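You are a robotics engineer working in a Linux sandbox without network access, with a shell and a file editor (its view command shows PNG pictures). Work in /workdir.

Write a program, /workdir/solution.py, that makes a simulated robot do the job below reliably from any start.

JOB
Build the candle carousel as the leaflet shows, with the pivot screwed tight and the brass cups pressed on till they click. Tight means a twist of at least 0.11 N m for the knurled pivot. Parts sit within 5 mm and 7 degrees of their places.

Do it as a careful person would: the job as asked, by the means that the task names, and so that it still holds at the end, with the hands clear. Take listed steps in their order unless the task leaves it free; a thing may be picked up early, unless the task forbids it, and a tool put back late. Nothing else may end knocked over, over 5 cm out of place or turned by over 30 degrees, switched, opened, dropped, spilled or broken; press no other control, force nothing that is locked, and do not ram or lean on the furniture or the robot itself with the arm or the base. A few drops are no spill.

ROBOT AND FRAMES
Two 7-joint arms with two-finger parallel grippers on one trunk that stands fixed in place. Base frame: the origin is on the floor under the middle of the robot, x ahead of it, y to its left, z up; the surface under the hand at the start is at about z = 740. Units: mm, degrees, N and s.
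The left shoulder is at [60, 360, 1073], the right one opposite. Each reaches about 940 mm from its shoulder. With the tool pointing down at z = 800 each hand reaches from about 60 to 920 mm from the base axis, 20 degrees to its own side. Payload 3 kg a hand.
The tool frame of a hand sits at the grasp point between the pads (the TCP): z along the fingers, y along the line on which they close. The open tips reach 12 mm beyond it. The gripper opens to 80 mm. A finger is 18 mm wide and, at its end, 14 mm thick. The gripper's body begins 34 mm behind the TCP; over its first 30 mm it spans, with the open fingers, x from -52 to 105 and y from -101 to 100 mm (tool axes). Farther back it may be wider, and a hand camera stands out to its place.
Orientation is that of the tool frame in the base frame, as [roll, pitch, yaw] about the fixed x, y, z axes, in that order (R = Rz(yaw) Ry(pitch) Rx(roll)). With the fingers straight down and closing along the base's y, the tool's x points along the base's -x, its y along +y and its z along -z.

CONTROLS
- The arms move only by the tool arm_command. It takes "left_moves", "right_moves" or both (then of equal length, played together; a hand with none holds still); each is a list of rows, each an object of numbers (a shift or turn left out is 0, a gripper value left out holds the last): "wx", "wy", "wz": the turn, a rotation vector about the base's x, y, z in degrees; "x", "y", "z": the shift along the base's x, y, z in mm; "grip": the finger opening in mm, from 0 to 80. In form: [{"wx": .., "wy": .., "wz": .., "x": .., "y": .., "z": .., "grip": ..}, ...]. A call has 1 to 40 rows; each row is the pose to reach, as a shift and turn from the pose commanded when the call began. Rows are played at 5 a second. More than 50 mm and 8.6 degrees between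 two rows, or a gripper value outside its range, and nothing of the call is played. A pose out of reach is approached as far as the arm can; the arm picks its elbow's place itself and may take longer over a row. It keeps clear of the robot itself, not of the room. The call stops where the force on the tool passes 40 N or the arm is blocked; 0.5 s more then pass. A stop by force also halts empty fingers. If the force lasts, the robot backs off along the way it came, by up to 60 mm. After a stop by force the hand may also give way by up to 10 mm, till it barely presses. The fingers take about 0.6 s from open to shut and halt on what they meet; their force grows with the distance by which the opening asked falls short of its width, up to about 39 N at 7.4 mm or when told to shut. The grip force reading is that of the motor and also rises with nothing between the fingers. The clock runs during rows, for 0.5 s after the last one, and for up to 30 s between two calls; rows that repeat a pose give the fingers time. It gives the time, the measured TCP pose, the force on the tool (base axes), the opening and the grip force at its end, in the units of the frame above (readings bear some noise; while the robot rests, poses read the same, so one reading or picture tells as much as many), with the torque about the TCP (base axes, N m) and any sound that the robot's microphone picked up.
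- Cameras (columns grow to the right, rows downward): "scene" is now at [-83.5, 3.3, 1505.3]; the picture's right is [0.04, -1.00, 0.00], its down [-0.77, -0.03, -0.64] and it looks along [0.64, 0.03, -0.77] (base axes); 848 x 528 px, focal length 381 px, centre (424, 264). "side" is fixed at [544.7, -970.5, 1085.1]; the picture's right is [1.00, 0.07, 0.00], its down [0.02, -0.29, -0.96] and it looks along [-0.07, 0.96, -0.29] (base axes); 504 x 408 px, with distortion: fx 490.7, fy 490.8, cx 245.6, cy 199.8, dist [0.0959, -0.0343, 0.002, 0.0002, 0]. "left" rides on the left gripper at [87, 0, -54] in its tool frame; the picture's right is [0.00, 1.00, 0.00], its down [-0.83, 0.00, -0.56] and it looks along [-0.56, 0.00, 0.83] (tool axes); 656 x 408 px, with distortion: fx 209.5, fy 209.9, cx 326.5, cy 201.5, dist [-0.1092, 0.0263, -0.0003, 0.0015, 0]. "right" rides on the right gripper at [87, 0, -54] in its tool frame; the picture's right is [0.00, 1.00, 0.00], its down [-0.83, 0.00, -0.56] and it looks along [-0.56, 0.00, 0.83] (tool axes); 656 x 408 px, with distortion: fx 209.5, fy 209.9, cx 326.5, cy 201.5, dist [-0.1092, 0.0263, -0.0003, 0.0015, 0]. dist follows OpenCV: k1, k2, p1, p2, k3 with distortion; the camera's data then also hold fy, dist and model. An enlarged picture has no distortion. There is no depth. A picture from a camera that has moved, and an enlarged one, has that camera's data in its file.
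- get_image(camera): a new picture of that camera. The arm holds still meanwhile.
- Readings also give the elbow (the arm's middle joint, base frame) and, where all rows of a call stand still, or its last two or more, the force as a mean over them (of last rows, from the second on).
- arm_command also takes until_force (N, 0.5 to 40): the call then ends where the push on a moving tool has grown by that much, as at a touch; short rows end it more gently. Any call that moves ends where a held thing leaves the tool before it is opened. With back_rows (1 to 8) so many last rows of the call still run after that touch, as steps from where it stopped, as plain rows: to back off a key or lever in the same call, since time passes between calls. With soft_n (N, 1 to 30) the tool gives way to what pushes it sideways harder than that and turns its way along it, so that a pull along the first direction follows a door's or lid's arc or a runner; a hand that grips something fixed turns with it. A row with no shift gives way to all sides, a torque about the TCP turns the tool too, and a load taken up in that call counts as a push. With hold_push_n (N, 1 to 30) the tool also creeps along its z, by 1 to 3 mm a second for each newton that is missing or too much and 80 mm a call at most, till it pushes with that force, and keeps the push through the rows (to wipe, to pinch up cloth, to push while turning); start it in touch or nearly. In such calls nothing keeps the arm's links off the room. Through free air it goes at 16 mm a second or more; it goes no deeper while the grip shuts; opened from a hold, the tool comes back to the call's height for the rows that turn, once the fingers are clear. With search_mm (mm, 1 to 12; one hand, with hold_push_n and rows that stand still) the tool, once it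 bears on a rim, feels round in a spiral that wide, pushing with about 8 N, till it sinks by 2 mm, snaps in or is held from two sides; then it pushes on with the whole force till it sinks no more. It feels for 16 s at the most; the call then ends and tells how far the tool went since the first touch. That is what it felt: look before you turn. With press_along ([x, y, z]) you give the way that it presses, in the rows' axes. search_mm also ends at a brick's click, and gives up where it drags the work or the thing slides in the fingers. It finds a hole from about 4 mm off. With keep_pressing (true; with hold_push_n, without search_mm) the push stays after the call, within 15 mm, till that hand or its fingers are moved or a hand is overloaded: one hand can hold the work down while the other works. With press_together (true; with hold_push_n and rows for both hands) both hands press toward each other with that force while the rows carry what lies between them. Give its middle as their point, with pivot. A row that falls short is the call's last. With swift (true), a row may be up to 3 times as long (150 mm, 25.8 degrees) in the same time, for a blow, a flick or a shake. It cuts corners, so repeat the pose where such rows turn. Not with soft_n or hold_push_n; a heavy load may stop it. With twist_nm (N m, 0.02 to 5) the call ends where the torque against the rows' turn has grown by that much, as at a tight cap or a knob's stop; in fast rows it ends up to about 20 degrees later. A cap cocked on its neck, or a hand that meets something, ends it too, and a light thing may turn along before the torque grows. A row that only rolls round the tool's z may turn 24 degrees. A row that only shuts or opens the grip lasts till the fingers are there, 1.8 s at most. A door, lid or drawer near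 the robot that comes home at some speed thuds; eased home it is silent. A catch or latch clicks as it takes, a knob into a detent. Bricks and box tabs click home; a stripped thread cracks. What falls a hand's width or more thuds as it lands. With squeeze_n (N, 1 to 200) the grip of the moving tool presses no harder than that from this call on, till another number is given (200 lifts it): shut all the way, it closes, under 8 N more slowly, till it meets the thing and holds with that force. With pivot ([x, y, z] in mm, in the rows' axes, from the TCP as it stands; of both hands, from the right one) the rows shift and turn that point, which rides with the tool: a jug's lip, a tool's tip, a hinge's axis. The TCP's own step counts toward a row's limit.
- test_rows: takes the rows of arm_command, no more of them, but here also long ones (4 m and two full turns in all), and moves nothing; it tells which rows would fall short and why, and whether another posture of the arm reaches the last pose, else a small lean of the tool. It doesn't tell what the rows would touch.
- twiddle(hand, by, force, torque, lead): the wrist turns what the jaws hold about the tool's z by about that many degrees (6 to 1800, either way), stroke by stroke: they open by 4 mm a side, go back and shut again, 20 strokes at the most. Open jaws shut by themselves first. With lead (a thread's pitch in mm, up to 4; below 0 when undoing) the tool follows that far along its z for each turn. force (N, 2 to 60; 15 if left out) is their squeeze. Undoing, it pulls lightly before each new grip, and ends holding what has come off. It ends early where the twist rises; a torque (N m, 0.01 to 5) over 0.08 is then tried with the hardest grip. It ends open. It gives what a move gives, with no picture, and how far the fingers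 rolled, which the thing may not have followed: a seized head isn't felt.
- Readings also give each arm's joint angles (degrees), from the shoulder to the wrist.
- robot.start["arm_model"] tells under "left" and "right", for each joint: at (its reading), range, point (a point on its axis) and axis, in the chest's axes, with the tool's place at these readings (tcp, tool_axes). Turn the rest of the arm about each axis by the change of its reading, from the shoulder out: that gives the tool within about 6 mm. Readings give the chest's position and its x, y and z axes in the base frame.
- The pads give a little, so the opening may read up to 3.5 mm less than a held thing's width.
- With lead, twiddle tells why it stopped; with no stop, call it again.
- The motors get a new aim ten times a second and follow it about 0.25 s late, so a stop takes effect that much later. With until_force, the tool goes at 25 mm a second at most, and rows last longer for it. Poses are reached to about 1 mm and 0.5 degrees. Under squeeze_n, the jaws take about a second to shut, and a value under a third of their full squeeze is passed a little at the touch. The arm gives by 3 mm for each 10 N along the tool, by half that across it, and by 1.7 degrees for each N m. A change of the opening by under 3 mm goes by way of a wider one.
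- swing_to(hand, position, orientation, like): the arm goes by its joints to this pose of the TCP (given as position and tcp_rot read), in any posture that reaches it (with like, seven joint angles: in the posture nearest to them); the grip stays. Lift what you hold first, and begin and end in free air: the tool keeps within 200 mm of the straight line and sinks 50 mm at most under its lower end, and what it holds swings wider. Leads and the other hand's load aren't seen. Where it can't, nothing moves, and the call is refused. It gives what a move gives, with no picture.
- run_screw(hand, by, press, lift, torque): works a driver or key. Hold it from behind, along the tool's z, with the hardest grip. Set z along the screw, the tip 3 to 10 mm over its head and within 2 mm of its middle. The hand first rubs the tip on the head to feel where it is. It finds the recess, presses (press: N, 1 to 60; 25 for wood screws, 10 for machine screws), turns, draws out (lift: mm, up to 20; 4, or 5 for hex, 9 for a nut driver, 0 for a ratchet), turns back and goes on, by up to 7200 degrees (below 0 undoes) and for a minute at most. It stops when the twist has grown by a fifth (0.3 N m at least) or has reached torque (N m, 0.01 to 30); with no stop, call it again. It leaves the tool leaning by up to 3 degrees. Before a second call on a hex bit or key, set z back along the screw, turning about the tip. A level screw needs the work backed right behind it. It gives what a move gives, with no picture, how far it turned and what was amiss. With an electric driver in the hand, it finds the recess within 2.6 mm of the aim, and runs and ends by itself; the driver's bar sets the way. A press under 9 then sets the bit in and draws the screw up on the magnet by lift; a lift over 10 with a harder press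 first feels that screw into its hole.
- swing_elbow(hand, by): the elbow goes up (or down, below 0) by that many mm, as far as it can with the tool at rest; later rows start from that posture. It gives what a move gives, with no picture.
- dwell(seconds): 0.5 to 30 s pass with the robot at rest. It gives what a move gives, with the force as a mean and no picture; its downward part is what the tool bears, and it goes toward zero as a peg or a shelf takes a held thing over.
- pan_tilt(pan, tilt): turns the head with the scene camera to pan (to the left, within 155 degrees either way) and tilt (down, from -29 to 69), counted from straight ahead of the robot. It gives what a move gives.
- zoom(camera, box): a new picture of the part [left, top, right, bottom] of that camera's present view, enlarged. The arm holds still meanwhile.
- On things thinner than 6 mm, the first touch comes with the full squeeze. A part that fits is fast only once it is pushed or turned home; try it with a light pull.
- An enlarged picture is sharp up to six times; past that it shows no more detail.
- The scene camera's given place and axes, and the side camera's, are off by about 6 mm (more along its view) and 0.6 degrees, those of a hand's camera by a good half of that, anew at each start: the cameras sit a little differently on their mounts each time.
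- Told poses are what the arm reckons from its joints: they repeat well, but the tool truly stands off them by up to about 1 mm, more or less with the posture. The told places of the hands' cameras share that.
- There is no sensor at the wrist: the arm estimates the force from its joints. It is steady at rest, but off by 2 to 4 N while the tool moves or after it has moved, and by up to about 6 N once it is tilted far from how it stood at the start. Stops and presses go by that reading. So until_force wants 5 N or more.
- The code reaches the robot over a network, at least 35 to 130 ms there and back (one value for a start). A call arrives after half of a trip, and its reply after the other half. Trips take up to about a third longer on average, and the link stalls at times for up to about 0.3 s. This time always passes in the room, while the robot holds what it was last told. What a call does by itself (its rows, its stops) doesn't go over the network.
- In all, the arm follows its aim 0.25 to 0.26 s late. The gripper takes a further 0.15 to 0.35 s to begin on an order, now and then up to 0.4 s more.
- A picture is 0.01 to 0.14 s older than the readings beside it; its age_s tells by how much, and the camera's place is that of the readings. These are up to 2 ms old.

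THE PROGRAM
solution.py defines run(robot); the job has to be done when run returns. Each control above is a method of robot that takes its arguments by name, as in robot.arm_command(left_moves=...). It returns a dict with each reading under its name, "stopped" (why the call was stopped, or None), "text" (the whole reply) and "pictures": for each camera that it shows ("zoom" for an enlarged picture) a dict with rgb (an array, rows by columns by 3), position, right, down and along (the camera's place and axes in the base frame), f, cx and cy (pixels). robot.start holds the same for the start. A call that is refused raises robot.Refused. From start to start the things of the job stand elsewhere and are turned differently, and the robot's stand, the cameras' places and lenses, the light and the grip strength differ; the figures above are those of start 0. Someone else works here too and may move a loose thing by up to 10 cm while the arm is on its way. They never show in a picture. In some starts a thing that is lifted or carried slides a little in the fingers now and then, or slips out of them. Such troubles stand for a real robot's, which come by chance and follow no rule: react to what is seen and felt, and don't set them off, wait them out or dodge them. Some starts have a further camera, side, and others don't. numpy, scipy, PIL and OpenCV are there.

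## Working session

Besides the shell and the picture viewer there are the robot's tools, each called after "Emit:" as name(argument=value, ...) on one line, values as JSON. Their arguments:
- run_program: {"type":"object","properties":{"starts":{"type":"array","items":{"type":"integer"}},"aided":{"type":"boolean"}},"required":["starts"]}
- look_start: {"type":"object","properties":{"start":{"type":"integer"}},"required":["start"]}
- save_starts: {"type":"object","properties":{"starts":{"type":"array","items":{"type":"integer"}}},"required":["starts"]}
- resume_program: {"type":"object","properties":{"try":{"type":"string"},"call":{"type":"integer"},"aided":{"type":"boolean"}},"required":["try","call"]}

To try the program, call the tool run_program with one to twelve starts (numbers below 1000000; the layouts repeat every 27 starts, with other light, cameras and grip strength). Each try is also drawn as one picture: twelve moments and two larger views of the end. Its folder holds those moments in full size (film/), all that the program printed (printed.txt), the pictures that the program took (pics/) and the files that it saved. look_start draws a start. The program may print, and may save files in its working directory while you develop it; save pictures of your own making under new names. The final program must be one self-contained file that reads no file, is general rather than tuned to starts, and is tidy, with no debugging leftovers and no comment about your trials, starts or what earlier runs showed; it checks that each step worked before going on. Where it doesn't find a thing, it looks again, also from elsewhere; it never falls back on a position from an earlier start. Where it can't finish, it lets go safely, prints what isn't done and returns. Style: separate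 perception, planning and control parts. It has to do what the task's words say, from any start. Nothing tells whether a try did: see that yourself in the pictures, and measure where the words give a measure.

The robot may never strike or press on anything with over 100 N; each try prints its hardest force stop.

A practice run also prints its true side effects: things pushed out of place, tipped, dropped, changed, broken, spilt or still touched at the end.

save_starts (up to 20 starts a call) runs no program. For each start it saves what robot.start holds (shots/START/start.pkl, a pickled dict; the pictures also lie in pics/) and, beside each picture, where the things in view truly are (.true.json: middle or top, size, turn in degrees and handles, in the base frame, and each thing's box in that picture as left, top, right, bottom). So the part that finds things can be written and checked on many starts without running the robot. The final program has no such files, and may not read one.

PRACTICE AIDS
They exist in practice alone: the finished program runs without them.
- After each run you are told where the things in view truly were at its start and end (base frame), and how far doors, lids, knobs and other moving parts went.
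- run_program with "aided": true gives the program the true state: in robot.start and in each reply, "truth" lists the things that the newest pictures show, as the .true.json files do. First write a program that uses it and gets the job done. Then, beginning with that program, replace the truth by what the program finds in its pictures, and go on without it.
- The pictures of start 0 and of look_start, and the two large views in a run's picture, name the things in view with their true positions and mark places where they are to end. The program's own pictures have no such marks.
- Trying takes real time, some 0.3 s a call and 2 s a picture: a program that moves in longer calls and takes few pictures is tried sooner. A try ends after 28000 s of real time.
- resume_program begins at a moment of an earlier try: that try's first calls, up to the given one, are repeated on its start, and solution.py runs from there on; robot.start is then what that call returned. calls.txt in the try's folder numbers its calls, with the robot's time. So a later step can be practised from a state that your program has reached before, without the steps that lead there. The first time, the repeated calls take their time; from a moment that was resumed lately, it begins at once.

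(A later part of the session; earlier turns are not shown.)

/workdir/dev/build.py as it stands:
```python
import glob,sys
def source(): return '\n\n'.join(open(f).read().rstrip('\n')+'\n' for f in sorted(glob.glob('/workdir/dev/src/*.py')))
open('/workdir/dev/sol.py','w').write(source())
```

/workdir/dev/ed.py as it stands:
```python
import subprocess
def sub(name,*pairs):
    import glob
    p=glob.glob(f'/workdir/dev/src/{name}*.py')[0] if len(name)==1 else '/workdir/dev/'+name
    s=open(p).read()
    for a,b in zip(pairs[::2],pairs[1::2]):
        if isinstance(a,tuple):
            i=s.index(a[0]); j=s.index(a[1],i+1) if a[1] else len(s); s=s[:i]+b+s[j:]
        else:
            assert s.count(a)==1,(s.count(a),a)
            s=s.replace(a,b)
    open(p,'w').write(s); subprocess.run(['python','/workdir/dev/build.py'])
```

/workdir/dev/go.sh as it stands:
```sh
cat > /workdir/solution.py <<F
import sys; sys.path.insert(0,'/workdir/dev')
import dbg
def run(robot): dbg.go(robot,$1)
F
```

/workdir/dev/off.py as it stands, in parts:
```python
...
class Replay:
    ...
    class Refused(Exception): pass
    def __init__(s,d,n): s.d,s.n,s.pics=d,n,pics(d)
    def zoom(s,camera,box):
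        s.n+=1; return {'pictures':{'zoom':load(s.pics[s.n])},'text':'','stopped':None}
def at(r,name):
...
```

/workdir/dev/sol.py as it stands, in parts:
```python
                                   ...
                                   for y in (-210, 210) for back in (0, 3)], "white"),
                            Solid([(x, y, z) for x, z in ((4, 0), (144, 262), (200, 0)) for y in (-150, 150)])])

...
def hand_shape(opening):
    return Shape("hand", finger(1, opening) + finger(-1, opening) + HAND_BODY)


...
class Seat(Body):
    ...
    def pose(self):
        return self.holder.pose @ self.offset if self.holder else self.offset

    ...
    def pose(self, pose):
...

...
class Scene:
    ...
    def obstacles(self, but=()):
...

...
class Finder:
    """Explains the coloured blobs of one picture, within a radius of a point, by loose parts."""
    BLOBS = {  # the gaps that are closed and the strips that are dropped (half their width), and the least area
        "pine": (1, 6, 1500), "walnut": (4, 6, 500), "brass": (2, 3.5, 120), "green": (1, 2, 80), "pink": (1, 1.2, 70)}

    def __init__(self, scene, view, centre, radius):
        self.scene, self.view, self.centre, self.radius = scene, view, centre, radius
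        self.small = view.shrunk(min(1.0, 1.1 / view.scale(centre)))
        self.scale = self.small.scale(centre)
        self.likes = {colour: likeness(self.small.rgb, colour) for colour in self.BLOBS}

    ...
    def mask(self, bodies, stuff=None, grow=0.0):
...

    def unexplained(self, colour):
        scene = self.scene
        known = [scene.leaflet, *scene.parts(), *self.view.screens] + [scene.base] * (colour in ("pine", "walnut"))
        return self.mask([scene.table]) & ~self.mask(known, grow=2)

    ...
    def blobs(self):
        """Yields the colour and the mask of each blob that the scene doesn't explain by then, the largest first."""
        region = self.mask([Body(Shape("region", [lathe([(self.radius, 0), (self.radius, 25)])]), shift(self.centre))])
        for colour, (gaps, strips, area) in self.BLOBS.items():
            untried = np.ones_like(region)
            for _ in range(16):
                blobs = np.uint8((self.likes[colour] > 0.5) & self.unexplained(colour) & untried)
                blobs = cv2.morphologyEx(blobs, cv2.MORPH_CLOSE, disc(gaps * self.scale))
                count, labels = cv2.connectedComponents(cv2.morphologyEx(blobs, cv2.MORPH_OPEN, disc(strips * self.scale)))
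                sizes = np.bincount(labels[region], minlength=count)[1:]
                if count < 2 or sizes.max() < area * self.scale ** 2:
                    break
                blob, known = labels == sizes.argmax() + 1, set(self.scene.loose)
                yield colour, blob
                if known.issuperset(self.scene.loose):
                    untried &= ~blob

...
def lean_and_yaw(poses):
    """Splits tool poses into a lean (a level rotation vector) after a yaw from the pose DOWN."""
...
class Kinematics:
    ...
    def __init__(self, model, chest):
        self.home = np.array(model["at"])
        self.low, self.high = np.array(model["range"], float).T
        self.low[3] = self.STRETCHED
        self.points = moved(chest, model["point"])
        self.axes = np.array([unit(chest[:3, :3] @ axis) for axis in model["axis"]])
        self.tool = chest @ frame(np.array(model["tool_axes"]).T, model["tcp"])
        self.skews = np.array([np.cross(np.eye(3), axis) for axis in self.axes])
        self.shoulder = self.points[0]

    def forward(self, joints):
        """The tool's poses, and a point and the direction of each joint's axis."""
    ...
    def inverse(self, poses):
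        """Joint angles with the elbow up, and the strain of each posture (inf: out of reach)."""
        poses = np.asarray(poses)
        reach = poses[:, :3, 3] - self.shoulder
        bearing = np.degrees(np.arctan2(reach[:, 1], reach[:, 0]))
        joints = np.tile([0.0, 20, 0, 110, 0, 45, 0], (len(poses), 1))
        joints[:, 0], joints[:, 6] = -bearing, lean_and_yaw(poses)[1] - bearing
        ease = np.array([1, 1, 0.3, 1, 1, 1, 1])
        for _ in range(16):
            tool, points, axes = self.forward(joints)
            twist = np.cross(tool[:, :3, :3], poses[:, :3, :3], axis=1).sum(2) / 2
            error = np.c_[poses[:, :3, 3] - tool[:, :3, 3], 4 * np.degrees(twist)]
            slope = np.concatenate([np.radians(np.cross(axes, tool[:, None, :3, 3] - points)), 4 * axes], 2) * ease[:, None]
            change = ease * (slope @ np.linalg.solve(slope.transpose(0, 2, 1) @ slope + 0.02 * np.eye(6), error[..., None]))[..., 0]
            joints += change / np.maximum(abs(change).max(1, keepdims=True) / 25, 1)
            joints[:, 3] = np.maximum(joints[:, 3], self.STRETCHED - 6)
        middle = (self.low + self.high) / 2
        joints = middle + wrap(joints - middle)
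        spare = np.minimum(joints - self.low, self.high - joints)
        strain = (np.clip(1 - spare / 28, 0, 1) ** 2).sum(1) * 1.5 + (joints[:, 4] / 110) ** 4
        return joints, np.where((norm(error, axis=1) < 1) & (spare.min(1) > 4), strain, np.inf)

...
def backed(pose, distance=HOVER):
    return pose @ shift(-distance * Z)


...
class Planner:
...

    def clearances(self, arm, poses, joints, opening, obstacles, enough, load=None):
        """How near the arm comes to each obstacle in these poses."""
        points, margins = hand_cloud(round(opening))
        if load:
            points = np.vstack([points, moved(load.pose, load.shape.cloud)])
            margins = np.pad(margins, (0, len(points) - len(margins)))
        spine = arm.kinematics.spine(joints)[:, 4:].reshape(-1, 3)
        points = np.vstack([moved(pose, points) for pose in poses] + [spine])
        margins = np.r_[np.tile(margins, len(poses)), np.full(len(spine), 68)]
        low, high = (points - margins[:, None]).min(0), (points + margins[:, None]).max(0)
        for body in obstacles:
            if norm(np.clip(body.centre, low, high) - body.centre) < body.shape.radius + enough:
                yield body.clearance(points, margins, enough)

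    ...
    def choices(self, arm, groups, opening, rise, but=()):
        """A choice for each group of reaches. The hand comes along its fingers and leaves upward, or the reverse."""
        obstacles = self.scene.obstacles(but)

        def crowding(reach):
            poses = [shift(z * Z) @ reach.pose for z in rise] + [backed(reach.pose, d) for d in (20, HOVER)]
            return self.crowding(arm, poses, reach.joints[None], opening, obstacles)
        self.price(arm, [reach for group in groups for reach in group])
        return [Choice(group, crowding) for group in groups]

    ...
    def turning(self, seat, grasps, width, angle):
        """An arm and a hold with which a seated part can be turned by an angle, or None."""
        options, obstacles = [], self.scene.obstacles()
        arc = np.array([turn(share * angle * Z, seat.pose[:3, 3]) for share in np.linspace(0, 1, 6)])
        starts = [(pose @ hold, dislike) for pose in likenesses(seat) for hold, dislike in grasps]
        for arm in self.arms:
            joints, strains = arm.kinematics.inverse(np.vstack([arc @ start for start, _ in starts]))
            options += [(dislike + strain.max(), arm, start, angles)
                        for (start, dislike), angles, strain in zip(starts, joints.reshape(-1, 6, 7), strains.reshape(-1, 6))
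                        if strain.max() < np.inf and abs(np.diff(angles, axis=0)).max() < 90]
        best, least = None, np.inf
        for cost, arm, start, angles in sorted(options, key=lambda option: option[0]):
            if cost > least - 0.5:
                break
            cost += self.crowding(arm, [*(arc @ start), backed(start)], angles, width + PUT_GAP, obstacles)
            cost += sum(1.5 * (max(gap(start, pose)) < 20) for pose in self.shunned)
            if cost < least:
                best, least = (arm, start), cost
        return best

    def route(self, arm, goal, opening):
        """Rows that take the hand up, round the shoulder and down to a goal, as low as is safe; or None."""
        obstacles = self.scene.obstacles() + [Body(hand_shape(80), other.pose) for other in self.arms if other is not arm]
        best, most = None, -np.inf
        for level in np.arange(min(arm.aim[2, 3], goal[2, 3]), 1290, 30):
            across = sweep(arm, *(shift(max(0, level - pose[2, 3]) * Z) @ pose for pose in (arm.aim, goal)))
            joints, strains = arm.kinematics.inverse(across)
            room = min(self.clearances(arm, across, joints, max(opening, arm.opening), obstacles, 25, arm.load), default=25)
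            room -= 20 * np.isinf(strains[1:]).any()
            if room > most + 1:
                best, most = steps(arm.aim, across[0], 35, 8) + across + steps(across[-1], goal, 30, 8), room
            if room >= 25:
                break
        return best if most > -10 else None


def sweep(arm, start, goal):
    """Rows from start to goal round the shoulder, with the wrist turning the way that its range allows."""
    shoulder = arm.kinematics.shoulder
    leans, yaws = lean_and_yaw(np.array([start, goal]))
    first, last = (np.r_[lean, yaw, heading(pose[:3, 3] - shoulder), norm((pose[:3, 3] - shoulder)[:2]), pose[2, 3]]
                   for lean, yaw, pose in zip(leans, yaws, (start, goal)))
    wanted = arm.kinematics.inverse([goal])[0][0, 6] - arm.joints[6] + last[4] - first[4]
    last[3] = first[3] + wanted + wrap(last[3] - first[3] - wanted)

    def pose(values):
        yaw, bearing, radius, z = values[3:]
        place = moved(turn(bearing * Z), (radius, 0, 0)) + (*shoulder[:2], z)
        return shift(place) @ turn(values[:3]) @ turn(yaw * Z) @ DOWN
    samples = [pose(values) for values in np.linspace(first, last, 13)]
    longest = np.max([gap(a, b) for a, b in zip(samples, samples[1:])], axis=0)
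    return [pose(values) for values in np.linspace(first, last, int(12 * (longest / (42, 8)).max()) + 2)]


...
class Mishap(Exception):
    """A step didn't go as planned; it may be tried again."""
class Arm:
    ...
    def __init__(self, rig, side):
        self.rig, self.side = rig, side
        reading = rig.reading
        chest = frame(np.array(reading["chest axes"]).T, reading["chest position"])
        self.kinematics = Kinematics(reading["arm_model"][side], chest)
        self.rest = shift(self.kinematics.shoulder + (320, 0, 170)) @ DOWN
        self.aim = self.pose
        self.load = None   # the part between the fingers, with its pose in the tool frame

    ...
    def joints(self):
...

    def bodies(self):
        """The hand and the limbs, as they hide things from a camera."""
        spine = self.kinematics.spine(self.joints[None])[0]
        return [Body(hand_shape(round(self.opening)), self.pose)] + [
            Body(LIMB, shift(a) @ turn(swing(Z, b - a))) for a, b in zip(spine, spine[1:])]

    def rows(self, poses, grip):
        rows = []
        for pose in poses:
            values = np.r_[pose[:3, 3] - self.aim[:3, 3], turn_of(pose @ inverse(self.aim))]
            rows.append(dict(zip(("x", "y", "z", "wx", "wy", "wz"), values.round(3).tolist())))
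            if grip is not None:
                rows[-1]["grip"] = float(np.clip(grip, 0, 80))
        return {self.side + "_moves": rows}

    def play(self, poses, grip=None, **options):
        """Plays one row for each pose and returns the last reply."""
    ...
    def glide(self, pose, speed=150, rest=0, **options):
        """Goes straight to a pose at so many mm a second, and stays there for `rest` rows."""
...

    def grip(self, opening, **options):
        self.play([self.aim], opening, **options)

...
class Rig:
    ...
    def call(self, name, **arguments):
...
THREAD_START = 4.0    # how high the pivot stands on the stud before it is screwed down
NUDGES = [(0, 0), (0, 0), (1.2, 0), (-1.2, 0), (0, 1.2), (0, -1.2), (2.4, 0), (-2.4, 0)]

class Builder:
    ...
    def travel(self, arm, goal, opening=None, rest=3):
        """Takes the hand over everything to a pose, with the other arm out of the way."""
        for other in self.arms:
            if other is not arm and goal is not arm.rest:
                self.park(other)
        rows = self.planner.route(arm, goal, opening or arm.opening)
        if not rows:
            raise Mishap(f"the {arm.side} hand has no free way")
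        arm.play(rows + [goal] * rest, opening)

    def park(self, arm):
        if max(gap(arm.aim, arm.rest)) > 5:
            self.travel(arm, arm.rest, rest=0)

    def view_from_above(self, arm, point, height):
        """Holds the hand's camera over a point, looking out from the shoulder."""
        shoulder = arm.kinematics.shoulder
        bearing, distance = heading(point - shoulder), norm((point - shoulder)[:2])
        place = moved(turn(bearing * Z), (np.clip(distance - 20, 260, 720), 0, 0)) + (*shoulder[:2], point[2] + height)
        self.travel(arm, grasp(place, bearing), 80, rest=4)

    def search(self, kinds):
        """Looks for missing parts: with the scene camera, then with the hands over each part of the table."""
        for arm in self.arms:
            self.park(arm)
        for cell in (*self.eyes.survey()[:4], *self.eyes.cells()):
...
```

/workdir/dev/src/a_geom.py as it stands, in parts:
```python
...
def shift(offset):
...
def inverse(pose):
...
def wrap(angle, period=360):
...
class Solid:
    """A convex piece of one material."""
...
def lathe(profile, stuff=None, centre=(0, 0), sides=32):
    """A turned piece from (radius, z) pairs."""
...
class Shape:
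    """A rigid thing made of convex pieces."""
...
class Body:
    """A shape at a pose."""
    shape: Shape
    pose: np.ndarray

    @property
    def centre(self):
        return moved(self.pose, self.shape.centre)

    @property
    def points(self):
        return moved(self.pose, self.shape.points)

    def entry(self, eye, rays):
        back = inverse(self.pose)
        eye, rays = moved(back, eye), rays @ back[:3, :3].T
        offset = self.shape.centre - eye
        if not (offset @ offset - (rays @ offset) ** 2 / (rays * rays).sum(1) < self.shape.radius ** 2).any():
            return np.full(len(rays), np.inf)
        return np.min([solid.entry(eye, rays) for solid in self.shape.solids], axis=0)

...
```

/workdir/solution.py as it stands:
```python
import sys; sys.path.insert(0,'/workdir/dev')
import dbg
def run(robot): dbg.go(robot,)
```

```bash
cd /workdir/dev; cat > e1.py <<'E'
from ed import sub
sub('e','''        self.shoulder = self.points[0]
''','''        self.shoulder = self.points[0]
        self.sense = np.sign(self.axes[0, 2])   # the two arms count their joints' angles in mirror image
''','''joints[:, 0], joints[:, 6] = -bearing, lean_and_yaw(poses)[1] - bearing''','''joints[:, 0], joints[:, 6] = self.sense * bearing, self.sense * (bearing - lean_and_yaw(poses)[1])''')
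sub('f','''    wanted = arm.kinematics.inverse([goal])[0][0, 6] - arm.joints[6] + last[4] - first[4]
''','''    wrists = arm.kinematics.inverse([start, goal])[0][:, 6]
    wanted = last[4] - first[4] - arm.kinematics.sense * (wrists[1] - arm.joints[6] - wrap(wrists[0] - arm.joints[6]))
''','''        obstacles = self.scene.obstacles(but)

        def crowding(reach):
            poses = [shift(z * Z) @ reach.pose for z in rise] + [backed(reach.pose, d) for d in (20, HOVER)]
''','''        obstacles = self.obstacles(arm, but)

        def crowding(reach):
            poses = [shift(z * Z) @ reach.pose for z in rise] + [backed(reach.pose, 20)]
            poses += [shift(z * Z) @ backed(reach.pose) for z in (0, 60, 120)]
''','''    def clearances(self''','''    def obstacles(self, arm, but=()):
        """What an arm has to keep clear of while the other one is parked."""
        other, = (other for other in self.arms if other is not arm)
        return self.scene.obstacles(but) + [Body(PILLAR, shift(other.kinematics.shoulder)), Body(hand_shape(80), other.rest)]

    def clearances(self''','''[], self.scene.obstacles()
''','''[], {arm: self.obstacles(arm) for arm in self.arms}
''','width + PUT_GAP, obstacles)\n            cost += sum','width + PUT_GAP, obstacles[arm])\n            cost += sum',
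'''        obstacles = self.scene.obstacles() + [Body(hand_shape(80), other.pose) for other in self.arms if other is not arm]
''','''        obstacles = self.obstacles(arm) + [Body(hand_shape(80), other.pose) for other in self.arms if other is not arm]
''')
sub('b','''LIMB = ''','''PILLAR = Shape("pillar", [lathe([(110, -340), (110, 110)], sides=12)])
LIMB = ''','''Solid([(x, y, z) for x, z in ((4, 0), (144, 262), (200, 0)) for y in (-150, 150)])''','''Solid([(x, y, z) for x, z in ((4, 0), (144, 262), (200, 0)) for y in (-150, 150)])''')
sub('d','''        return self.mask([scene.table]) & ~self.mask(known, grow=2)''','''        return ~self.mask(known, grow=2)''',
'''            untried = np.ones_like(region)
''','''            untried = self.mask([Body(TABLE, shift(z * Z) @ self.scene.origin) for z in (0, height)])
''','(gaps, strips, area) in','(gaps, strips, area, height) in',
('    BLOBS = {','\n\n    def __init__'),'''    BLOBS = {  # the gaps that are closed and the strips that are dropped (half their width), the least area, the height
        "pine": (1, 6, 1500, 0), "walnut": (4, 6, 500, 0), "brass": (2, 3.5, 120, 10), "green": (1, 2, 80, 50),
        "pink": (1, 1.2, 70, 15)}''')
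sub('g','''    def bodies(self):''','''    @property
    def askew(self):
        """Whether the elbow has strayed far from the top, where the planner expects it."""
        usual = self.kinematics.inverse([self.aim])[0]
        elbows = self.kinematics.forward(np.vstack([usual, self.joints]))[1][:, 3]
        return norm(elbows[0] - elbows[1]) > 110 or abs(self.joints[2]) > 60

    def bodies(self):''','''    def grip(self, opening''','''    def straighten(self):
        """Swings the arm into its usual posture at its place of rest."""
        self.rig.call("swing_to", hand=self.side, position=self.rest[:3, 3].tolist(), orientation=[180, 0, 180],
                      like=self.kinematics.inverse([self.rest])[0][0].tolist())
        self.aim = self.pose

    def grip(self, opening''')
sub('i','''        for other in self.arms:
            if other is not arm and goal is not arm.rest:
                self.park(other)
        rows = self.planner.route(arm, goal, opening or arm.opening)
        if not rows:
            raise Mishap(f"the {arm.side} hand has no free way")
        arm.play(rows + [goal] * rest, opening)

    def park(self, arm):
        if max(gap(arm.aim, arm.rest)) > 5:
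            self.travel(arm, arm.rest, rest=0)
''','''        for other in self.arms:
            if other is not arm or arm.stalled:
                self.park(other)
        self.follow_route(arm, goal, opening, rest)

    def follow_route(self, arm, goal, opening=None, rest=0):
        rows = self.planner.route(arm, goal, opening or arm.opening)
        if not rows:
            raise Mishap(f"the {arm.side} hand has no free way")
        arm.play(rows + [goal] * rest, opening)

    def park(self, arm):
        """Takes an arm to its place of rest; by its joints if it is wound up, once it is above everything."""
        if max(gap(arm.aim, arm.rest)) > 5:
            try:
                self.follow_route(arm, arm.rest)
            except Mishap:
                if arm.pose[2, 3] < FREE_AIR:
                    with contextlib.suppress(Mishap):
                        arm.glide(shift((FREE_AIR - arm.aim[2, 3]) * Z) @ arm.aim, 100)
            if arm.stalled or arm.askew:
                arm.straighten()
''','''NUDGES =''','''FREE_AIR = 1100.0     # the height from which an arm may swing freely
NUDGES =''')
sub('g','''        self.load = None   #''','''        self.stalled = False   # a move has fallen short since the arm was last straightened
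        self.load = None   #''','''                self.aim = self.pose
                raise''','''                self.aim, self.stalled = self.pose, "out of reach" in reply["text"]
                raise''','''.tolist())
        self.aim = self.pose
''','''.tolist())
        self.aim, self.stalled = self.pose, False
''')
E
python e1.py; cat pl.py sv.py; timeout 550 python sv.py 2>&1 | tail -40
```

```text
from off import *
from multiprocessing import Pool
def one(st):
    b=unsnap(f'snap/{st}_scene.pkl'); sc,pl=b.scene,b.planner; o=[]; t0=time.time()
    for kind in (CUP,PIVOT,TEALIGHT,TURNTABLE,CACTUS,HUB,VANE):
        for _ in range(12):
            free=[s for s in sc.seats_of(kind) if not s.filled]; parts=sc.loose_of(kind)
            if not free or not parts: break
            spin=''
            if kind is CACTUS:
                tt=sc.seats_of(TURNTABLE)[0]; off=tt.offset; c={}
                for a in(0,120,-120):
                    tt.offset=off@turn(a*Z); m=pl.cheapest(parts,dict.fromkeys(free,0)); c[a]=m.cost+abs(a)/120 if m else np.inf
                a=min(c,key=c.get); tt.offset=off@turn(a*Z); spin=f'@{a}' if a else ''
            r=pl.next_move(parts,free)
            if not r: o.append(f'\n   NONE {kind.name} '+' '.join(f'{p.centre.round()}{rpy(p.pose).round()}' for p in parts)+'\n'); break
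            seat=isinstance(r.put.body,Seat); sc.loose.remove(r.pick.body)
            o.append(f"{kind.name[:2]}{r.arm.side[0].upper()}{r.cost:.0f}{spin}"+('' if seat else f'(aside {r.pick.body.centre.round()}{rpy(r.pick.body.pose).round()})'))
            if seat: r.put.body.filled=True
            else: sc.loose.append(Body(kind,r.put.body.pose))
        for s in sc.seats_of(kind): s.filled=True
    return st,round(time.time()-t0),*o
if __name__=='__main__':
    for o in Pool(2).imap(one,[int(a) for a in sys.argv[1:]] or sorted(int(f[5:].split('_')[0]) for f in glob.glob('snap/*_scene.pkl'))): print(*o)
from off import *
from multiprocessing import Pool
def one(st):
    b=from_mosaic(st); t=time.time(); b.eyes.survey(); sc=b.scene; o=[f'{st}: {time.time()-t:.0f}s',{k.name:sc.missing(k) for k in KINDS if sc.missing(k)}]; ims=[]
    def show(c,label):
        v=b.rig.look('scene',c+ring(70,0)); im=crop(v,overlay(v,sc.loose,sc.things()),c,60,240); cv2.putText(im,f'{st} {label}',(2,14),0,.5,(255,0,0)); ims.append(im)
    for p in sc.loose:
        tl=angle_between(p.pose[:3,2],Z); n=near(p)
        if p.shape is CUP:
            if tl>6: o.append(f'cup{tl:.0f}'); show(p.centre,f'cup {tl:.0f}')
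        elif not n or norm(n[0]-p.centre)>7 or abs(tl-n[2])>8 and not(p.shape in(HUB,TEALIGHT) and abs(180-tl-n[2])<8):
            o.append(f"{p.shape.name}{p.centre.round()} t{tl:.0f}"+(f" d{norm(n[0]-p.centre):.0f} t{n[2]:.0f}" if n else '')); show(p.centre,f'{p.shape.name} {tl:.0f}')
    for k in KINDS:
        for c,_,_ in truth(k.name):
            if all(norm(p.centre-c)>20 for p in sc.loose_of(k)): show(np.array(c),'MISS')
    v=b.rig.look('scene',moved(sc.origin,list(itertools.product((-260,300),(-600,600),(-27,60))))); Image.fromarray(overlay(v,sc.things())).save(f'/workdir/v/s{st}.png')
    G.update(b=b,n=st); os.chdir('/workdir/dev'); snap('scene')
    return o,ims
if __name__=='__main__':
    sts=[int(a) for a in sys.argv[1:]] or sorted(mosaics()); I=[]
    for o,ims in Pool(2).imap(one,sts): print(*o); I+=ims
    if I: grid(I[:40],'/workdir/v/a.png',min(8,len(I)))
2: 38s {}
3: 33s {}
5: 36s {} cup41
7: 35s {} vane[415. 407. 750.] t44 d9 t43
11: 34s {} cup31
15: 41s {'cup': 1} pivot[614. 123. 779.] t0 d14 t0 cactus[ 563. -415.  774.] t2 d11 t0 vane[635. 248. 756.] t1 d24 t3 vane[680. 246. 764.] t2 d13 t3 vane[786. 246. 764.] t2 d15 t3 tealight[ 840. -500.  749.] t1 d13 t0
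18: 36s {} cup13
20: 29s {'cup': -1, 'pivot': 1} cup44 cup36 cup159
23: 36s {}
27: 34s {} cup43 cup6
```

```bash
cd /workdir/dev; timeout 570 python pl.py 2>&1 | tail -40; bash go.sh "only_prepare=True"
```

```text
multiprocessing.pool.RemoteTraceback: 
"""
Traceback (most recent call last):
  File "/workdir/dev/pl.py", line 15, in one
    r=pl.next_move(parts,free)
  File "/workdir/dev/sol.py", line 1216, in next_move
    direct = self.cheapest(parts, dict.fromkeys(seats, 0))
  File "/workdir/dev/sol.py", line 1202, in cheapest
    puts = self.puts(arm, goals, [hold for hold, _ in grasps], parts if len(parts) == 1 else ())
  File "/workdir/dev/sol.py", line 1190, in puts
    return self.choices(arm, groups, kind.width + PUT_GAP, (1.5, kind.depth + 12), but)
           ~~~~~~~~~~~~^^^^^^^^^^^^^^^^^^^^^^^^^^^^^^^^^^^^^^^^^^^^^^^^^^^^^^^^^^^^^^^^
  File "/workdir/dev/sol.py", line 1171, in choices
    self.price(arm, [reach for group in groups for reach in group])
    ~~~~~~~~~~^^^^^^^^^^^^^^^^^^^^^^^^^^^^^^^^^^^^^^^^^^^^^^^^^^^^^
  File "/workdir/dev/sol.py", line 1153, in price
    joints, costs = arm.kinematics.inverse(poses)
                    ~~~~~~~~~~~~~~~~~~~~~~^^^^^^^
  File "/workdir/dev/sol.py", line 1011, in inverse
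    joints[:, 0], joints[:, 6] = self.sense * bearing, self.sense * (bearing - lean_and_yaw(poses)[1])
                                 ^^^^^^^^^^
AttributeError: 'Kinematics' object has no attribute 'sense'
"""

The above exception was the direct cause of the following exception:

Traceback (most recent call last):
  File "/workdir/dev/pl.py", line 24, in <module>
    for o in Pool(2).imap(one,[int(a) for a in sys.argv[1:]] or sorted(int(f[5:].split('_')[0]) for f in glob.glob('snap/*_scene.pkl'))): print(*o)
             ~~~~~~~~~~~~^^^^^^^^^^^^^^^^^^^^^^^^^^^^^^^^^^^^^^^^^^^^^^^^^^^^^^^^^^^^^^^^^^^^^^^^^^^^^^^^^^^^^^^^^^^^^^^^^^^^^^^^^^^^^^^
AttributeError: 'Kinematics' object has no attribute 'sense'
```

Emit:
run_program(starts=[1,4,15,17,19,21,22,25,26], aided=true)

```text
start 1: the program ran to its end; ended at 33 s after 36 calls; force stops 0; side effects: none; picture: runs/021_start1/film.png
truly, at the start (base frame, mm): carousel turntable middle [734.0, 261.0, 823.0], turned -76.0 degrees; wooden cactus figure middle [503.0, -200.0, 775.0], turned -136.0 degrees; wooden cactus figure middle [572.0, -145.0, 775.0], turned -30.0 degrees; wooden cactus figure middle [824.0, -209.0, 766.0], turned 132.0 degrees; round pink tealight middle [640.0, -349.0, 757.0], turned 18.0 degrees; round pink tealight middle [569.0, -200.0, 757.0], turned -75.0 degrees; round pink tealight middle [654.0, -185.0, 757.0], turned -15.0 degrees; round pink tealight middle [865.0, -284.0, 748.0], turned -91.0 degrees; vane hub middle [509.0, 233.0, 757.0], turned 47.0 degrees; pink vane middle [494.0, 437.0, 751.0], turned -60.0 degrees; pink vane middle [570.0, 392.0, 771.0], turned 90.0 degrees; pink vane middle [622.0, 392.0, 771.0], turned 90.0 degrees; pink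 vane middle [674.0, 392.0, 771.0], turned 90.0 degrees; pink vane middle [726.0, 392.0, 771.0], turned 90.0 degrees; pink vane middle [778.0, 392.0, 771.0], turned 90.0 degrees; knurled pivot middle [882.0, 349.0, 779.0], turned -52.0 degrees
truly, at the end (base frame, mm): carousel turntable middle [734.0, 261.0, 823.0], turned -76.0 degrees; wooden cactus figure middle [503.0, -200.0, 775.0], turned -136.0 degrees; wooden cactus figure middle [572.0, -145.0, 775.0], turned -30.0 degrees; wooden cactus figure middle [824.0, -209.0, 766.0], turned 132.0 degrees; round pink tealight middle [640.0, -349.0, 757.0], turned 18.0 degrees; round pink tealight middle [569.0, -200.0, 757.0], turned -75.0 degrees; round pink tealight middle [654.0, -185.0, 757.0], turned -15.0 degrees; round pink tealight middle [865.0, -284.0, 748.0], turned -91.0 degrees; vane hub middle [509.0, 233.0, 757.0], turned 47.0 degrees; pink vane middle [494.0, 437.0, 751.0], turned -60.0 degrees; pink vane middle [570.0, 392.0, 771.0], turned 90.0 degrees; pink vane middle [622.0, 392.0, 771.0], turned 90.0 degrees; pink vane middle [674.0, 392.0, 771.0], turned 90.0 degrees; pink vane middle [726.0, 392.0, 771.0], turned 90.0 degrees; pink vane middle [778.0, 392.0, 771.0], turned 90.0 degrees; knurled pivot middle [882.0, 349.0, 779.0], turned -52.0 degrees
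27 the carousel is built
real 56 cpu 8

start 4: the program ran to its end; ended at 30 s after 29 calls; force stops 0; side effects: none; picture: runs/021_start4/film.png
truly, at the start (base frame, mm): carousel turntable middle [783.0, 140.0, 823.0], turned -90.0 degrees; wooden cactus figure middle [847.0, -451.0, 775.0], turned 49.0 degrees; wooden cactus figure middle [771.0, -319.0, 775.0], turned -150.0 degrees; wooden cactus figure middle [778.0, -425.0, 775.0], turned 106.0 degrees; round pink tealight middle [740.0, -544.0, 748.0], turned -127.0 degrees; round pink tealight middle [530.0, -186.0, 754.0], turned -100.0 degrees; round pink tealight middle [647.0, -298.0, 757.0], turned -104.0 degrees; round pink tealight middle [556.0, -293.0, 757.0], turned -106.0 degrees; vane hub middle [825.0, 382.0, 754.0], turned -47.0 degrees; pink vane middle [568.0, 292.0, 771.0], turned 90.0 degrees; pink vane middle [620.0, 292.0, 771.0], turned 90.0 degrees; pink vane middle [672.0, 292.0, 771.0], turned 90.0 degrees; pink vane middle [517.0, 146.0, 749.0], turned -77.0 degrees; pink vane middle [626.0, 398.0, 749.0], turned -30.0 degrees; pink vane middle [922.0, 321.0, 746.0], turned -73.0 degrees; knurled pivot middle [700.0, 208.0, 788.0], turned -21.0 degrees
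truly, at the end (base frame, mm): carousel turntable middle [783.0, 140.0, 823.0], turned -90.0 degrees; wooden cactus figure middle [847.0, -451.0, 775.0], turned 49.0 degrees; wooden cactus figure middle [771.0, -319.0, 775.0], turned -150.0 degrees; wooden cactus figure middle [778.0, -425.0, 775.0], turned 106.0 degrees; round pink tealight middle [740.0, -544.0, 748.0], turned -127.0 degrees; round pink tealight middle [530.0, -186.0, 754.0], turned -100.0 degrees; round pink tealight middle [647.0, -298.0, 757.0], turned -104.0 degrees; round pink tealight middle [556.0, -293.0, 757.0], turned -106.0 degrees; vane hub middle [825.0, 382.0, 754.0], turned -47.0 degrees; pink vane middle [568.0, 292.0, 771.0], turned 90.0 degrees; pink vane middle [620.0, 292.0, 771.0], turned 90.0 degrees; pink vane middle [672.0, 292.0, 771.0], turned 90.0 degrees; pink vane middle [517.0, 146.0, 749.0], turned -77.0 degrees; pink vane middle [626.0, 398.0, 749.0], turned -30.0 degrees; pink vane middle [922.0, 321.0, 746.0], turned -73.0 degrees; knurled pivot middle [700.0, 208.0, 788.0], turned -21.0 degrees
27 the carousel is built
real 39 cpu 6

start 15: the program ran to its end; ended at 31 s after 27 calls; force stops 0; side effects: none; picture: runs/021_start15/film.png
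truly, at the start (base frame, mm): carousel turntable middle [833.0, 90.0, 823.0], turned -90.0 degrees; wooden cactus figure middle [569.0, -420.0, 766.0], turned -177.0 degrees; wooden cactus figure middle [949.0, -468.0, 766.0], turned -98.0 degrees; wooden cactus figure middle [592.0, -385.0, 775.0], turned 103.0 degrees; round pink tealight middle [831.0, -495.0, 757.0], turned -113.0 degrees; round pink tealight middle [732.0, -614.0, 748.0], turned -77.0 degrees; round pink tealight middle [767.0, -426.0, 757.0], turned -88.0 degrees; round pink tealight middle [826.0, -292.0, 757.0], turned -155.0 degrees; vane hub middle [580.0, -115.0, 755.0], turned -32.0 degrees; pink vane middle [618.0, 242.0, 771.0], turned 90.0 degrees; pink vane middle [670.0, 242.0, 771.0], turned 90.0 degrees; pink vane middle [664.0, 344.0, 746.0], turned 4.0 degrees; pink vane middle [774.0, 242.0, 771.0], turned 90.0 degrees; pink vane middle [826.0, 242.0, 771.0], turned 90.0 degrees; pink vane middle [929.0, 317.0, 750.0], turned 172.0 degrees; knurled pivot middle [604.0, 120.0, 788.0], turned 170.0 degrees
truly, at the end (base frame, mm): carousel turntable middle [833.0, 90.0, 823.0], turned -90.0 degrees; wooden cactus figure middle [569.0, -420.0, 766.0], turned -177.0 degrees; wooden cactus figure middle [949.0, -468.0, 766.0], turned -98.0 degrees; wooden cactus figure middle [592.0, -385.0, 775.0], turned 103.0 degrees; round pink tealight middle [831.0, -495.0, 757.0], turned -113.0 degrees; round pink tealight middle [732.0, -614.0, 748.0], turned -77.0 degrees; round pink tealight middle [767.0, -426.0, 757.0], turned -88.0 degrees; round pink tealight middle [826.0, -292.0, 757.0], turned -155.0 degrees; vane hub middle [580.0, -115.0, 755.0], turned -32.0 degrees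; pink vane middle [618.0, 242.0, 771.0], turned 90.0 degrees; pink vane middle [670.0, 242.0, 771.0], turned 90.0 degrees; pink vane middle [664.0, 344.0, 746.0], turned 4.0 degrees; pink vane middle [774.0, 242.0, 771.0], turned 90.0 degrees; pink vane middle [826.0, 242.0, 771.0], turned 90.0 degrees; pink vane middle [929.0, 317.0, 750.0], turned 172.0 degrees; knurled pivot middle [604.0, 120.0, 788.0], turned 170.0 degrees
27 the carousel is built
real 41 cpu 6

start 17: the program ran to its end; ended at 31 s after 29 calls; force stops 0; side effects: none; picture: runs/021_start17/film.png
truly, at the start (base frame, mm): carousel turntable middle [793.0, 308.0, 823.0], turned 29.0 degrees; wooden cactus figure middle [711.0, -325.0, 775.0], turned 80.0 degrees; wooden cactus figure middle [793.0, -323.0, 775.0], turned 120.0 degrees; wooden cactus figure middle [578.0, -317.0, 775.0], turned -103.0 degrees; round pink tealight middle [549.0, -363.0, 748.0], turned 85.0 degrees; round pink tealight middle [659.0, -434.0, 748.0], turned -166.0 degrees; round pink tealight middle [553.0, -159.0, 757.0], turned -165.0 degrees; round pink tealight middle [757.0, -262.0, 757.0], turned -156.0 degrees; vane hub middle [666.0, 317.0, 757.0], turned -15.0 degrees; pink vane middle [568.0, 442.0, 771.0], turned 90.0 degrees; pink vane middle [620.0, 442.0, 771.0], turned 90.0 degrees; pink vane middle [510.0, 253.0, 744.0], turned 58.0 degrees; pink vane middle [742.0, 517.0, 751.0], turned 90.0 degrees; pink vane middle [899.0, 481.0, 746.0], turned 75.0 degrees; pink vane middle [828.0, 442.0, 771.0], turned 90.0 degrees; knurled pivot middle [515.0, 365.0, 779.0], turned 103.0 degrees
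truly, at the end (base frame, mm): carousel turntable middle [793.0, 308.0, 823.0], turned 29.0 degrees; wooden cactus figure middle [711.0, -325.0, 775.0], turned 80.0 degrees; wooden cactus figure middle [793.0, -323.0, 775.0], turned 120.0 degrees; wooden cactus figure middle [578.0, -317.0, 775.0], turned -103.0 degrees; round pink tealight middle [549.0, -363.0, 748.0], turned 85.0 degrees; round pink tealight middle [659.0, -434.0, 748.0], turned -166.0 degrees; round pink tealight middle [553.0, -159.0, 757.0], turned -165.0 degrees; round pink tealight middle [757.0, -262.0, 757.0], turned -156.0 degrees; vane hub middle [666.0, 317.0, 757.0], turned -15.0 degrees; pink vane middle [568.0, 442.0, 771.0], turned 90.0 degrees; pink vane middle [620.0, 442.0, 771.0], turned 90.0 degrees; pink vane middle [510.0, 253.0, 744.0], turned 58.0 degrees; pink vane middle [742.0, 517.0, 751.0], turned 90.0 degrees; pink vane middle [899.0, 481.0, 746.0], turned 75.0 degrees; pink vane middle [828.0, 442.0, 771.0], turned 90.0 degrees; knurled pivot middle [515.0, 365.0, 779.0], turned 103.0 degrees
27 the carousel is built
real 43 cpu 7

start 19: the program ran to its end; ended at 30 s after 29 calls; force stops 0; side effects: none; picture: runs/021_start19/film.png
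truly, at the start (base frame, mm): carousel turntable middle [683.0, 240.0, 823.0], turned -90.0 degrees; wooden cactus figure middle [631.0, -351.0, 775.0], turned 81.0 degrees; wooden cactus figure middle [817.0, -292.0, 749.0], turned -87.0 degrees; wooden cactus figure middle [674.0, -280.0, 775.0], turned -33.0 degrees; round pink tealight middle [450.0, -3.0, 757.0], turned -178.0 degrees; round pink tealight middle [442.0, -218.0, 757.0], turned 93.0 degrees; round pink tealight middle [509.0, -272.0, 757.0], turned -66.0 degrees; round pink tealight middle [648.0, -432.0, 748.0], turned 40.0 degrees; vane hub middle [445.0, 153.0, 757.0], turned -7.0 degrees; pink vane middle [454.0, 373.0, 769.0], turned -99.0 degrees; pink vane middle [520.0, 392.0, 771.0], turned 90.0 degrees; pink vane middle [572.0, 392.0, 771.0], turned 90.0 degrees; pink vane middle [624.0, 392.0, 771.0], turned 90.0 degrees; pink vane middle [804.0, 321.0, 746.0], turned 94.0 degrees; pink vane middle [800.0, 439.0, 751.0], turned 155.0 degrees; knurled pivot middle [480.0, 259.0, 788.0], turned 93.0 degrees
truly, at the end (base frame, mm): carousel turntable middle [683.0, 240.0, 823.0], turned -90.0 degrees; wooden cactus figure middle [631.0, -351.0, 775.0], turned 81.0 degrees; wooden cactus figure middle [817.0, -292.0, 749.0], turned -87.0 degrees; wooden cactus figure middle [674.0, -280.0, 775.0], turned -33.0 degrees; round pink tealight middle [450.0, -3.0, 757.0], turned -178.0 degrees; round pink tealight middle [442.0, -218.0, 757.0], turned 93.0 degrees; round pink tealight middle [509.0, -272.0, 757.0], turned -66.0 degrees; round pink tealight middle [648.0, -432.0, 748.0], turned 40.0 degrees; vane hub middle [445.0, 153.0, 757.0], turned -7.0 degrees; pink vane middle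 [454.0, 373.0, 769.0], turned -99.0 degrees; pink vane middle [520.0, 392.0, 771.0], turned 90.0 degrees; pink vane middle [572.0, 392.0, 771.0], turned 90.0 degrees; pink vane middle [624.0, 392.0, 771.0], turned 90.0 degrees; pink vane middle [804.0, 321.0, 746.0], turned 94.0 degrees; pink vane middle [800.0, 439.0, 751.0], turned 155.0 degrees; knurled pivot middle [480.0, 259.0, 788.0], turned 93.0 degrees
27 the carousel is built
real 48 cpu 6

start 21: the program ran to its end; ended at 34 s after 33 calls; force stops 0; side effects: none; picture: runs/021_start21/film.png
truly, at the start (base frame, mm): carousel turntable middle [789.0, 271.0, 823.0], turned 86.0 degrees; wooden cactus figure middle [736.0, -380.0, 775.0], turned 74.0 degrees; wooden cactus figure middle [734.0, -165.0, 775.0], turned 117.0 degrees; wooden cactus figure middle [836.0, -310.0, 775.0], turned 142.0 degrees; round pink tealight middle [523.0, -246.0, 753.0], turned -48.0 degrees; round pink tealight middle [581.0, -372.0, 757.0], turned -118.0 degrees; round pink tealight middle [767.0, -308.0, 757.0], turned 145.0 degrees; round pink tealight middle [811.0, -381.0, 757.0], turned 44.0 degrees; vane hub middle [644.0, 259.0, 757.0], turned 167.0 degrees; pink vane middle [568.0, 392.0, 771.0], turned 90.0 degrees; pink vane middle [620.0, 392.0, 771.0], turned 90.0 degrees; pink vane middle [687.0, 485.0, 751.0], turned 100.0 degrees; pink vane middle [894.0, 411.0, 746.0], turned 97.0 degrees; pink vane middle [776.0, 392.0, 771.0], turned 90.0 degrees; pink vane middle [828.0, 392.0, 771.0], turned 90.0 degrees; knurled pivot middle [559.0, 289.0, 788.0], turned 49.0 degrees
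truly, at the end (base frame, mm): carousel turntable middle [789.0, 271.0, 823.0], turned 86.0 degrees; wooden cactus figure middle [736.0, -380.0, 775.0], turned 74.0 degrees; wooden cactus figure middle [734.0, -165.0, 775.0], turned 117.0 degrees; wooden cactus figure middle [836.0, -310.0, 775.0], turned 142.0 degrees; round pink tealight middle [523.0, -246.0, 753.0], turned -48.0 degrees; round pink tealight middle [581.0, -372.0, 757.0], turned -118.0 degrees; round pink tealight middle [767.0, -308.0, 757.0], turned 145.0 degrees; round pink tealight middle [811.0, -381.0, 757.0], turned 44.0 degrees; vane hub middle [644.0, 259.0, 757.0], turned 167.0 degrees; pink vane middle [568.0, 392.0, 771.0], turned 90.0 degrees; pink vane middle [620.0, 392.0, 771.0], turned 90.0 degrees; pink vane middle [687.0, 485.0, 751.0], turned 100.0 degrees; pink vane middle [894.0, 411.0, 746.0], turned 97.0 degrees; pink vane middle [776.0, 392.0, 771.0], turned 90.0 degrees; pink vane middle [828.0, 392.0, 771.0], turned 90.0 degrees; knurled pivot middle [559.0, 289.0, 788.0], turned 49.0 degrees
29 the carousel is built
real 55 cpu 7

start 22: the program ran to its end; ended at 31 s after 33 calls; force stops 0; side effects: none; picture: runs/021_start22/film.png
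truly, at the start (base frame, mm): carousel turntable middle [783.0, 240.0, 823.0], turned -90.0 degrees; wooden cactus figure middle [769.0, -368.0, 775.0], turned 21.0 degrees; wooden cactus figure middle [902.0, -319.0, 749.0], turned -90.0 degrees; wooden cactus figure middle [577.0, -174.0, 775.0], turned -17.0 degrees; round pink tealight middle [760.0, -148.0, 757.0], turned -176.0 degrees; round pink tealight middle [702.0, -415.0, 748.0], turned 141.0 degrees; round pink tealight middle [571.0, -262.0, 757.0], turned 83.0 degrees; round pink tealight middle [572.0, -356.0, 757.0], turned 158.0 degrees; vane hub middle [668.0, 240.0, 757.0], turned -90.0 degrees; pink vane middle [545.0, 489.0, 751.0], turned 107.0 degrees; pink vane middle [620.0, 392.0, 771.0], turned 90.0 degrees; pink vane middle [672.0, 392.0, 771.0], turned 90.0 degrees; pink vane middle [894.0, 400.0, 746.0], turned -107.0 degrees; pink vane middle [776.0, 392.0, 771.0], turned 90.0 degrees; pink vane middle [828.0, 392.0, 771.0], turned 90.0 degrees; knurled pivot middle [556.0, 153.0, 788.0], turned 93.0 degrees
truly, at the end (base frame, mm): carousel turntable middle [783.0, 240.0, 823.0], turned -90.0 degrees; wooden cactus figure middle [769.0, -368.0, 775.0], turned 21.0 degrees; wooden cactus figure middle [902.0, -319.0, 749.0], turned -90.0 degrees; wooden cactus figure middle [577.0, -174.0, 775.0], turned -17.0 degrees; round pink tealight middle [760.0, -148.0, 757.0], turned -176.0 degrees; round pink tealight middle [702.0, -415.0, 748.0], turned 141.0 degrees; round pink tealight middle [571.0, -262.0, 757.0], turned 83.0 degrees; round pink tealight middle [572.0, -356.0, 757.0], turned 158.0 degrees; vane hub middle [668.0, 240.0, 757.0], turned -90.0 degrees; pink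 vane middle [545.0, 489.0, 751.0], turned 107.0 degrees; pink vane middle [620.0, 392.0, 771.0], turned 90.0 degrees; pink vane middle [672.0, 392.0, 771.0], turned 90.0 degrees; pink vane middle [894.0, 400.0, 746.0], turned -107.0 degrees; pink vane middle [776.0, 392.0, 771.0], turned 90.0 degrees; pink vane middle [828.0, 392.0, 771.0], turned 90.0 degrees; knurled pivot middle [556.0, 153.0, 788.0], turned 93.0 degrees
26 the carousel is built
real 45 cpu 7

start 25: the program ran to its end; ended at 31 s after 33 calls; force stops 0; side effects: none; picture: runs/021_start25/film.png
truly, at the start (base frame, mm): carousel turntable middle [783.0, 240.0, 823.0], turned -90.0 degrees; wooden cactus figure middle [726.0, -325.0, 775.0], turned 66.0 degrees; wooden cactus figure middle [686.0, -335.0, 775.0], turned -74.0 degrees; wooden cactus figure middle [692.0, -412.0, 766.0], turned 36.0 degrees; round pink tealight middle [531.0, -160.0, 754.0], turned -105.0 degrees; round pink tealight middle [551.0, -95.0, 757.0], turned -13.0 degrees; round pink tealight middle [852.0, -295.0, 757.0], turned 54.0 degrees; round pink tealight middle [606.0, -462.0, 748.0], turned -99.0 degrees; vane hub middle [528.0, 41.0, 755.0], turned 70.0 degrees; pink vane middle [568.0, 392.0, 771.0], turned 90.0 degrees; pink vane middle [648.0, 286.0, 755.0], turned 2.0 degrees; pink vane middle [672.0, 392.0, 771.0], turned 90.0 degrees; pink vane middle [724.0, 392.0, 771.0], turned 90.0 degrees; pink vane middle [776.0, 392.0, 771.0], turned 90.0 degrees; pink vane middle [914.0, 409.0, 746.0], turned 90.0 degrees; knurled pivot middle [511.0, 420.0, 779.0], turned -18.0 degrees
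truly, at the end (base frame, mm): carousel turntable middle [783.0, 240.0, 823.0], turned -90.0 degrees; wooden cactus figure middle [726.0, -325.0, 775.0], turned 66.0 degrees; wooden cactus figure middle [686.0, -335.0, 775.0], turned -74.0 degrees; wooden cactus figure middle [692.0, -412.0, 766.0], turned 36.0 degrees; round pink tealight middle [531.0, -160.0, 754.0], turned -105.0 degrees; round pink tealight middle [551.0, -95.0, 757.0], turned -13.0 degrees; round pink tealight middle [852.0, -295.0, 757.0], turned 54.0 degrees; round pink tealight middle [606.0, -462.0, 748.0], turned -99.0 degrees; vane hub middle [528.0, 41.0, 755.0], turned 70.0 degrees; pink vane middle [568.0, 392.0, 771.0], turned 90.0 degrees; pink vane middle [648.0, 286.0, 755.0], turned 2.0 degrees; pink vane middle [672.0, 392.0, 771.0], turned 90.0 degrees; pink vane middle [724.0, 392.0, 771.0], turned 90.0 degrees; pink vane middle [776.0, 392.0, 771.0], turned 90.0 degrees; pink vane middle [914.0, 409.0, 746.0], turned 90.0 degrees; knurled pivot middle [511.0, 420.0, 779.0], turned -18.0 degrees
27 the carousel is built
real 44 cpu 8

start 26: the program ran to its end; ended at 31 s after 29 calls; force stops 0; side effects: none; picture: runs/021_start26/film.png
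truly, at the start (base frame, mm): carousel turntable middle [683.0, 190.0, 823.0], turned -90.0 degrees; wooden cactus figure middle [489.0, -370.0, 775.0], turned -171.0 degrees; wooden cactus figure middle [645.0, -348.0, 775.0], turned 68.0 degrees; wooden cactus figure middle [796.0, -268.0, 749.0], turned -75.0 degrees; round pink tealight middle [418.0, -107.0, 748.0], turned -45.0 degrees; round pink tealight middle [434.0, -331.0, 755.0], turned -39.0 degrees; round pink tealight middle [643.0, -471.0, 748.0], turned 120.0 degrees; round pink tealight middle [574.0, -367.0, 757.0], turned -12.0 degrees; vane hub middle [427.0, 91.0, 755.0], turned 88.0 degrees; pink vane middle [430.0, 418.0, 746.0], turned -124.0 degrees; pink vane middle [458.0, 221.0, 753.0], turned -141.0 degrees; pink vane middle [572.0, 342.0, 771.0], turned 90.0 degrees; pink vane middle [624.0, 342.0, 771.0], turned 90.0 degrees; pink vane middle [816.0, 313.0, 746.0], turned -82.0 degrees; pink vane middle [694.0, 409.0, 751.0], turned 78.0 degrees; knurled pivot middle [591.0, 186.0, 788.0], turned -16.0 degrees
truly, at the end (base frame, mm): carousel turntable middle [683.0, 190.0, 823.0], turned -90.0 degrees; wooden cactus figure middle [489.0, -370.0, 775.0], turned -171.0 degrees; wooden cactus figure middle [645.0, -348.0, 775.0], turned 68.0 degrees; wooden cactus figure middle [796.0, -268.0, 749.0], turned -75.0 degrees; round pink tealight middle [418.0, -107.0, 748.0], turned -45.0 degrees; round pink tealight middle [434.0, -331.0, 755.0], turned -39.0 degrees; round pink tealight middle [643.0, -471.0, 748.0], turned 120.0 degrees; round pink tealight middle [574.0, -367.0, 757.0], turned -12.0 degrees; vane hub middle [427.0, 91.0, 755.0], turned 88.0 degrees; pink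 vane middle [430.0, 418.0, 746.0], turned -124.0 degrees; pink vane middle [458.0, 221.0, 753.0], turned -141.0 degrees; pink vane middle [572.0, 342.0, 771.0], turned 90.0 degrees; pink vane middle [624.0, 342.0, 771.0], turned 90.0 degrees; pink vane middle [816.0, 313.0, 746.0], turned -82.0 degrees; pink vane middle [694.0, 409.0, 751.0], turned 78.0 degrees; knurled pivot middle [591.0, 186.0, 788.0], turned -16.0 degrees
27 the carousel is built
real 48 cpu 7
```

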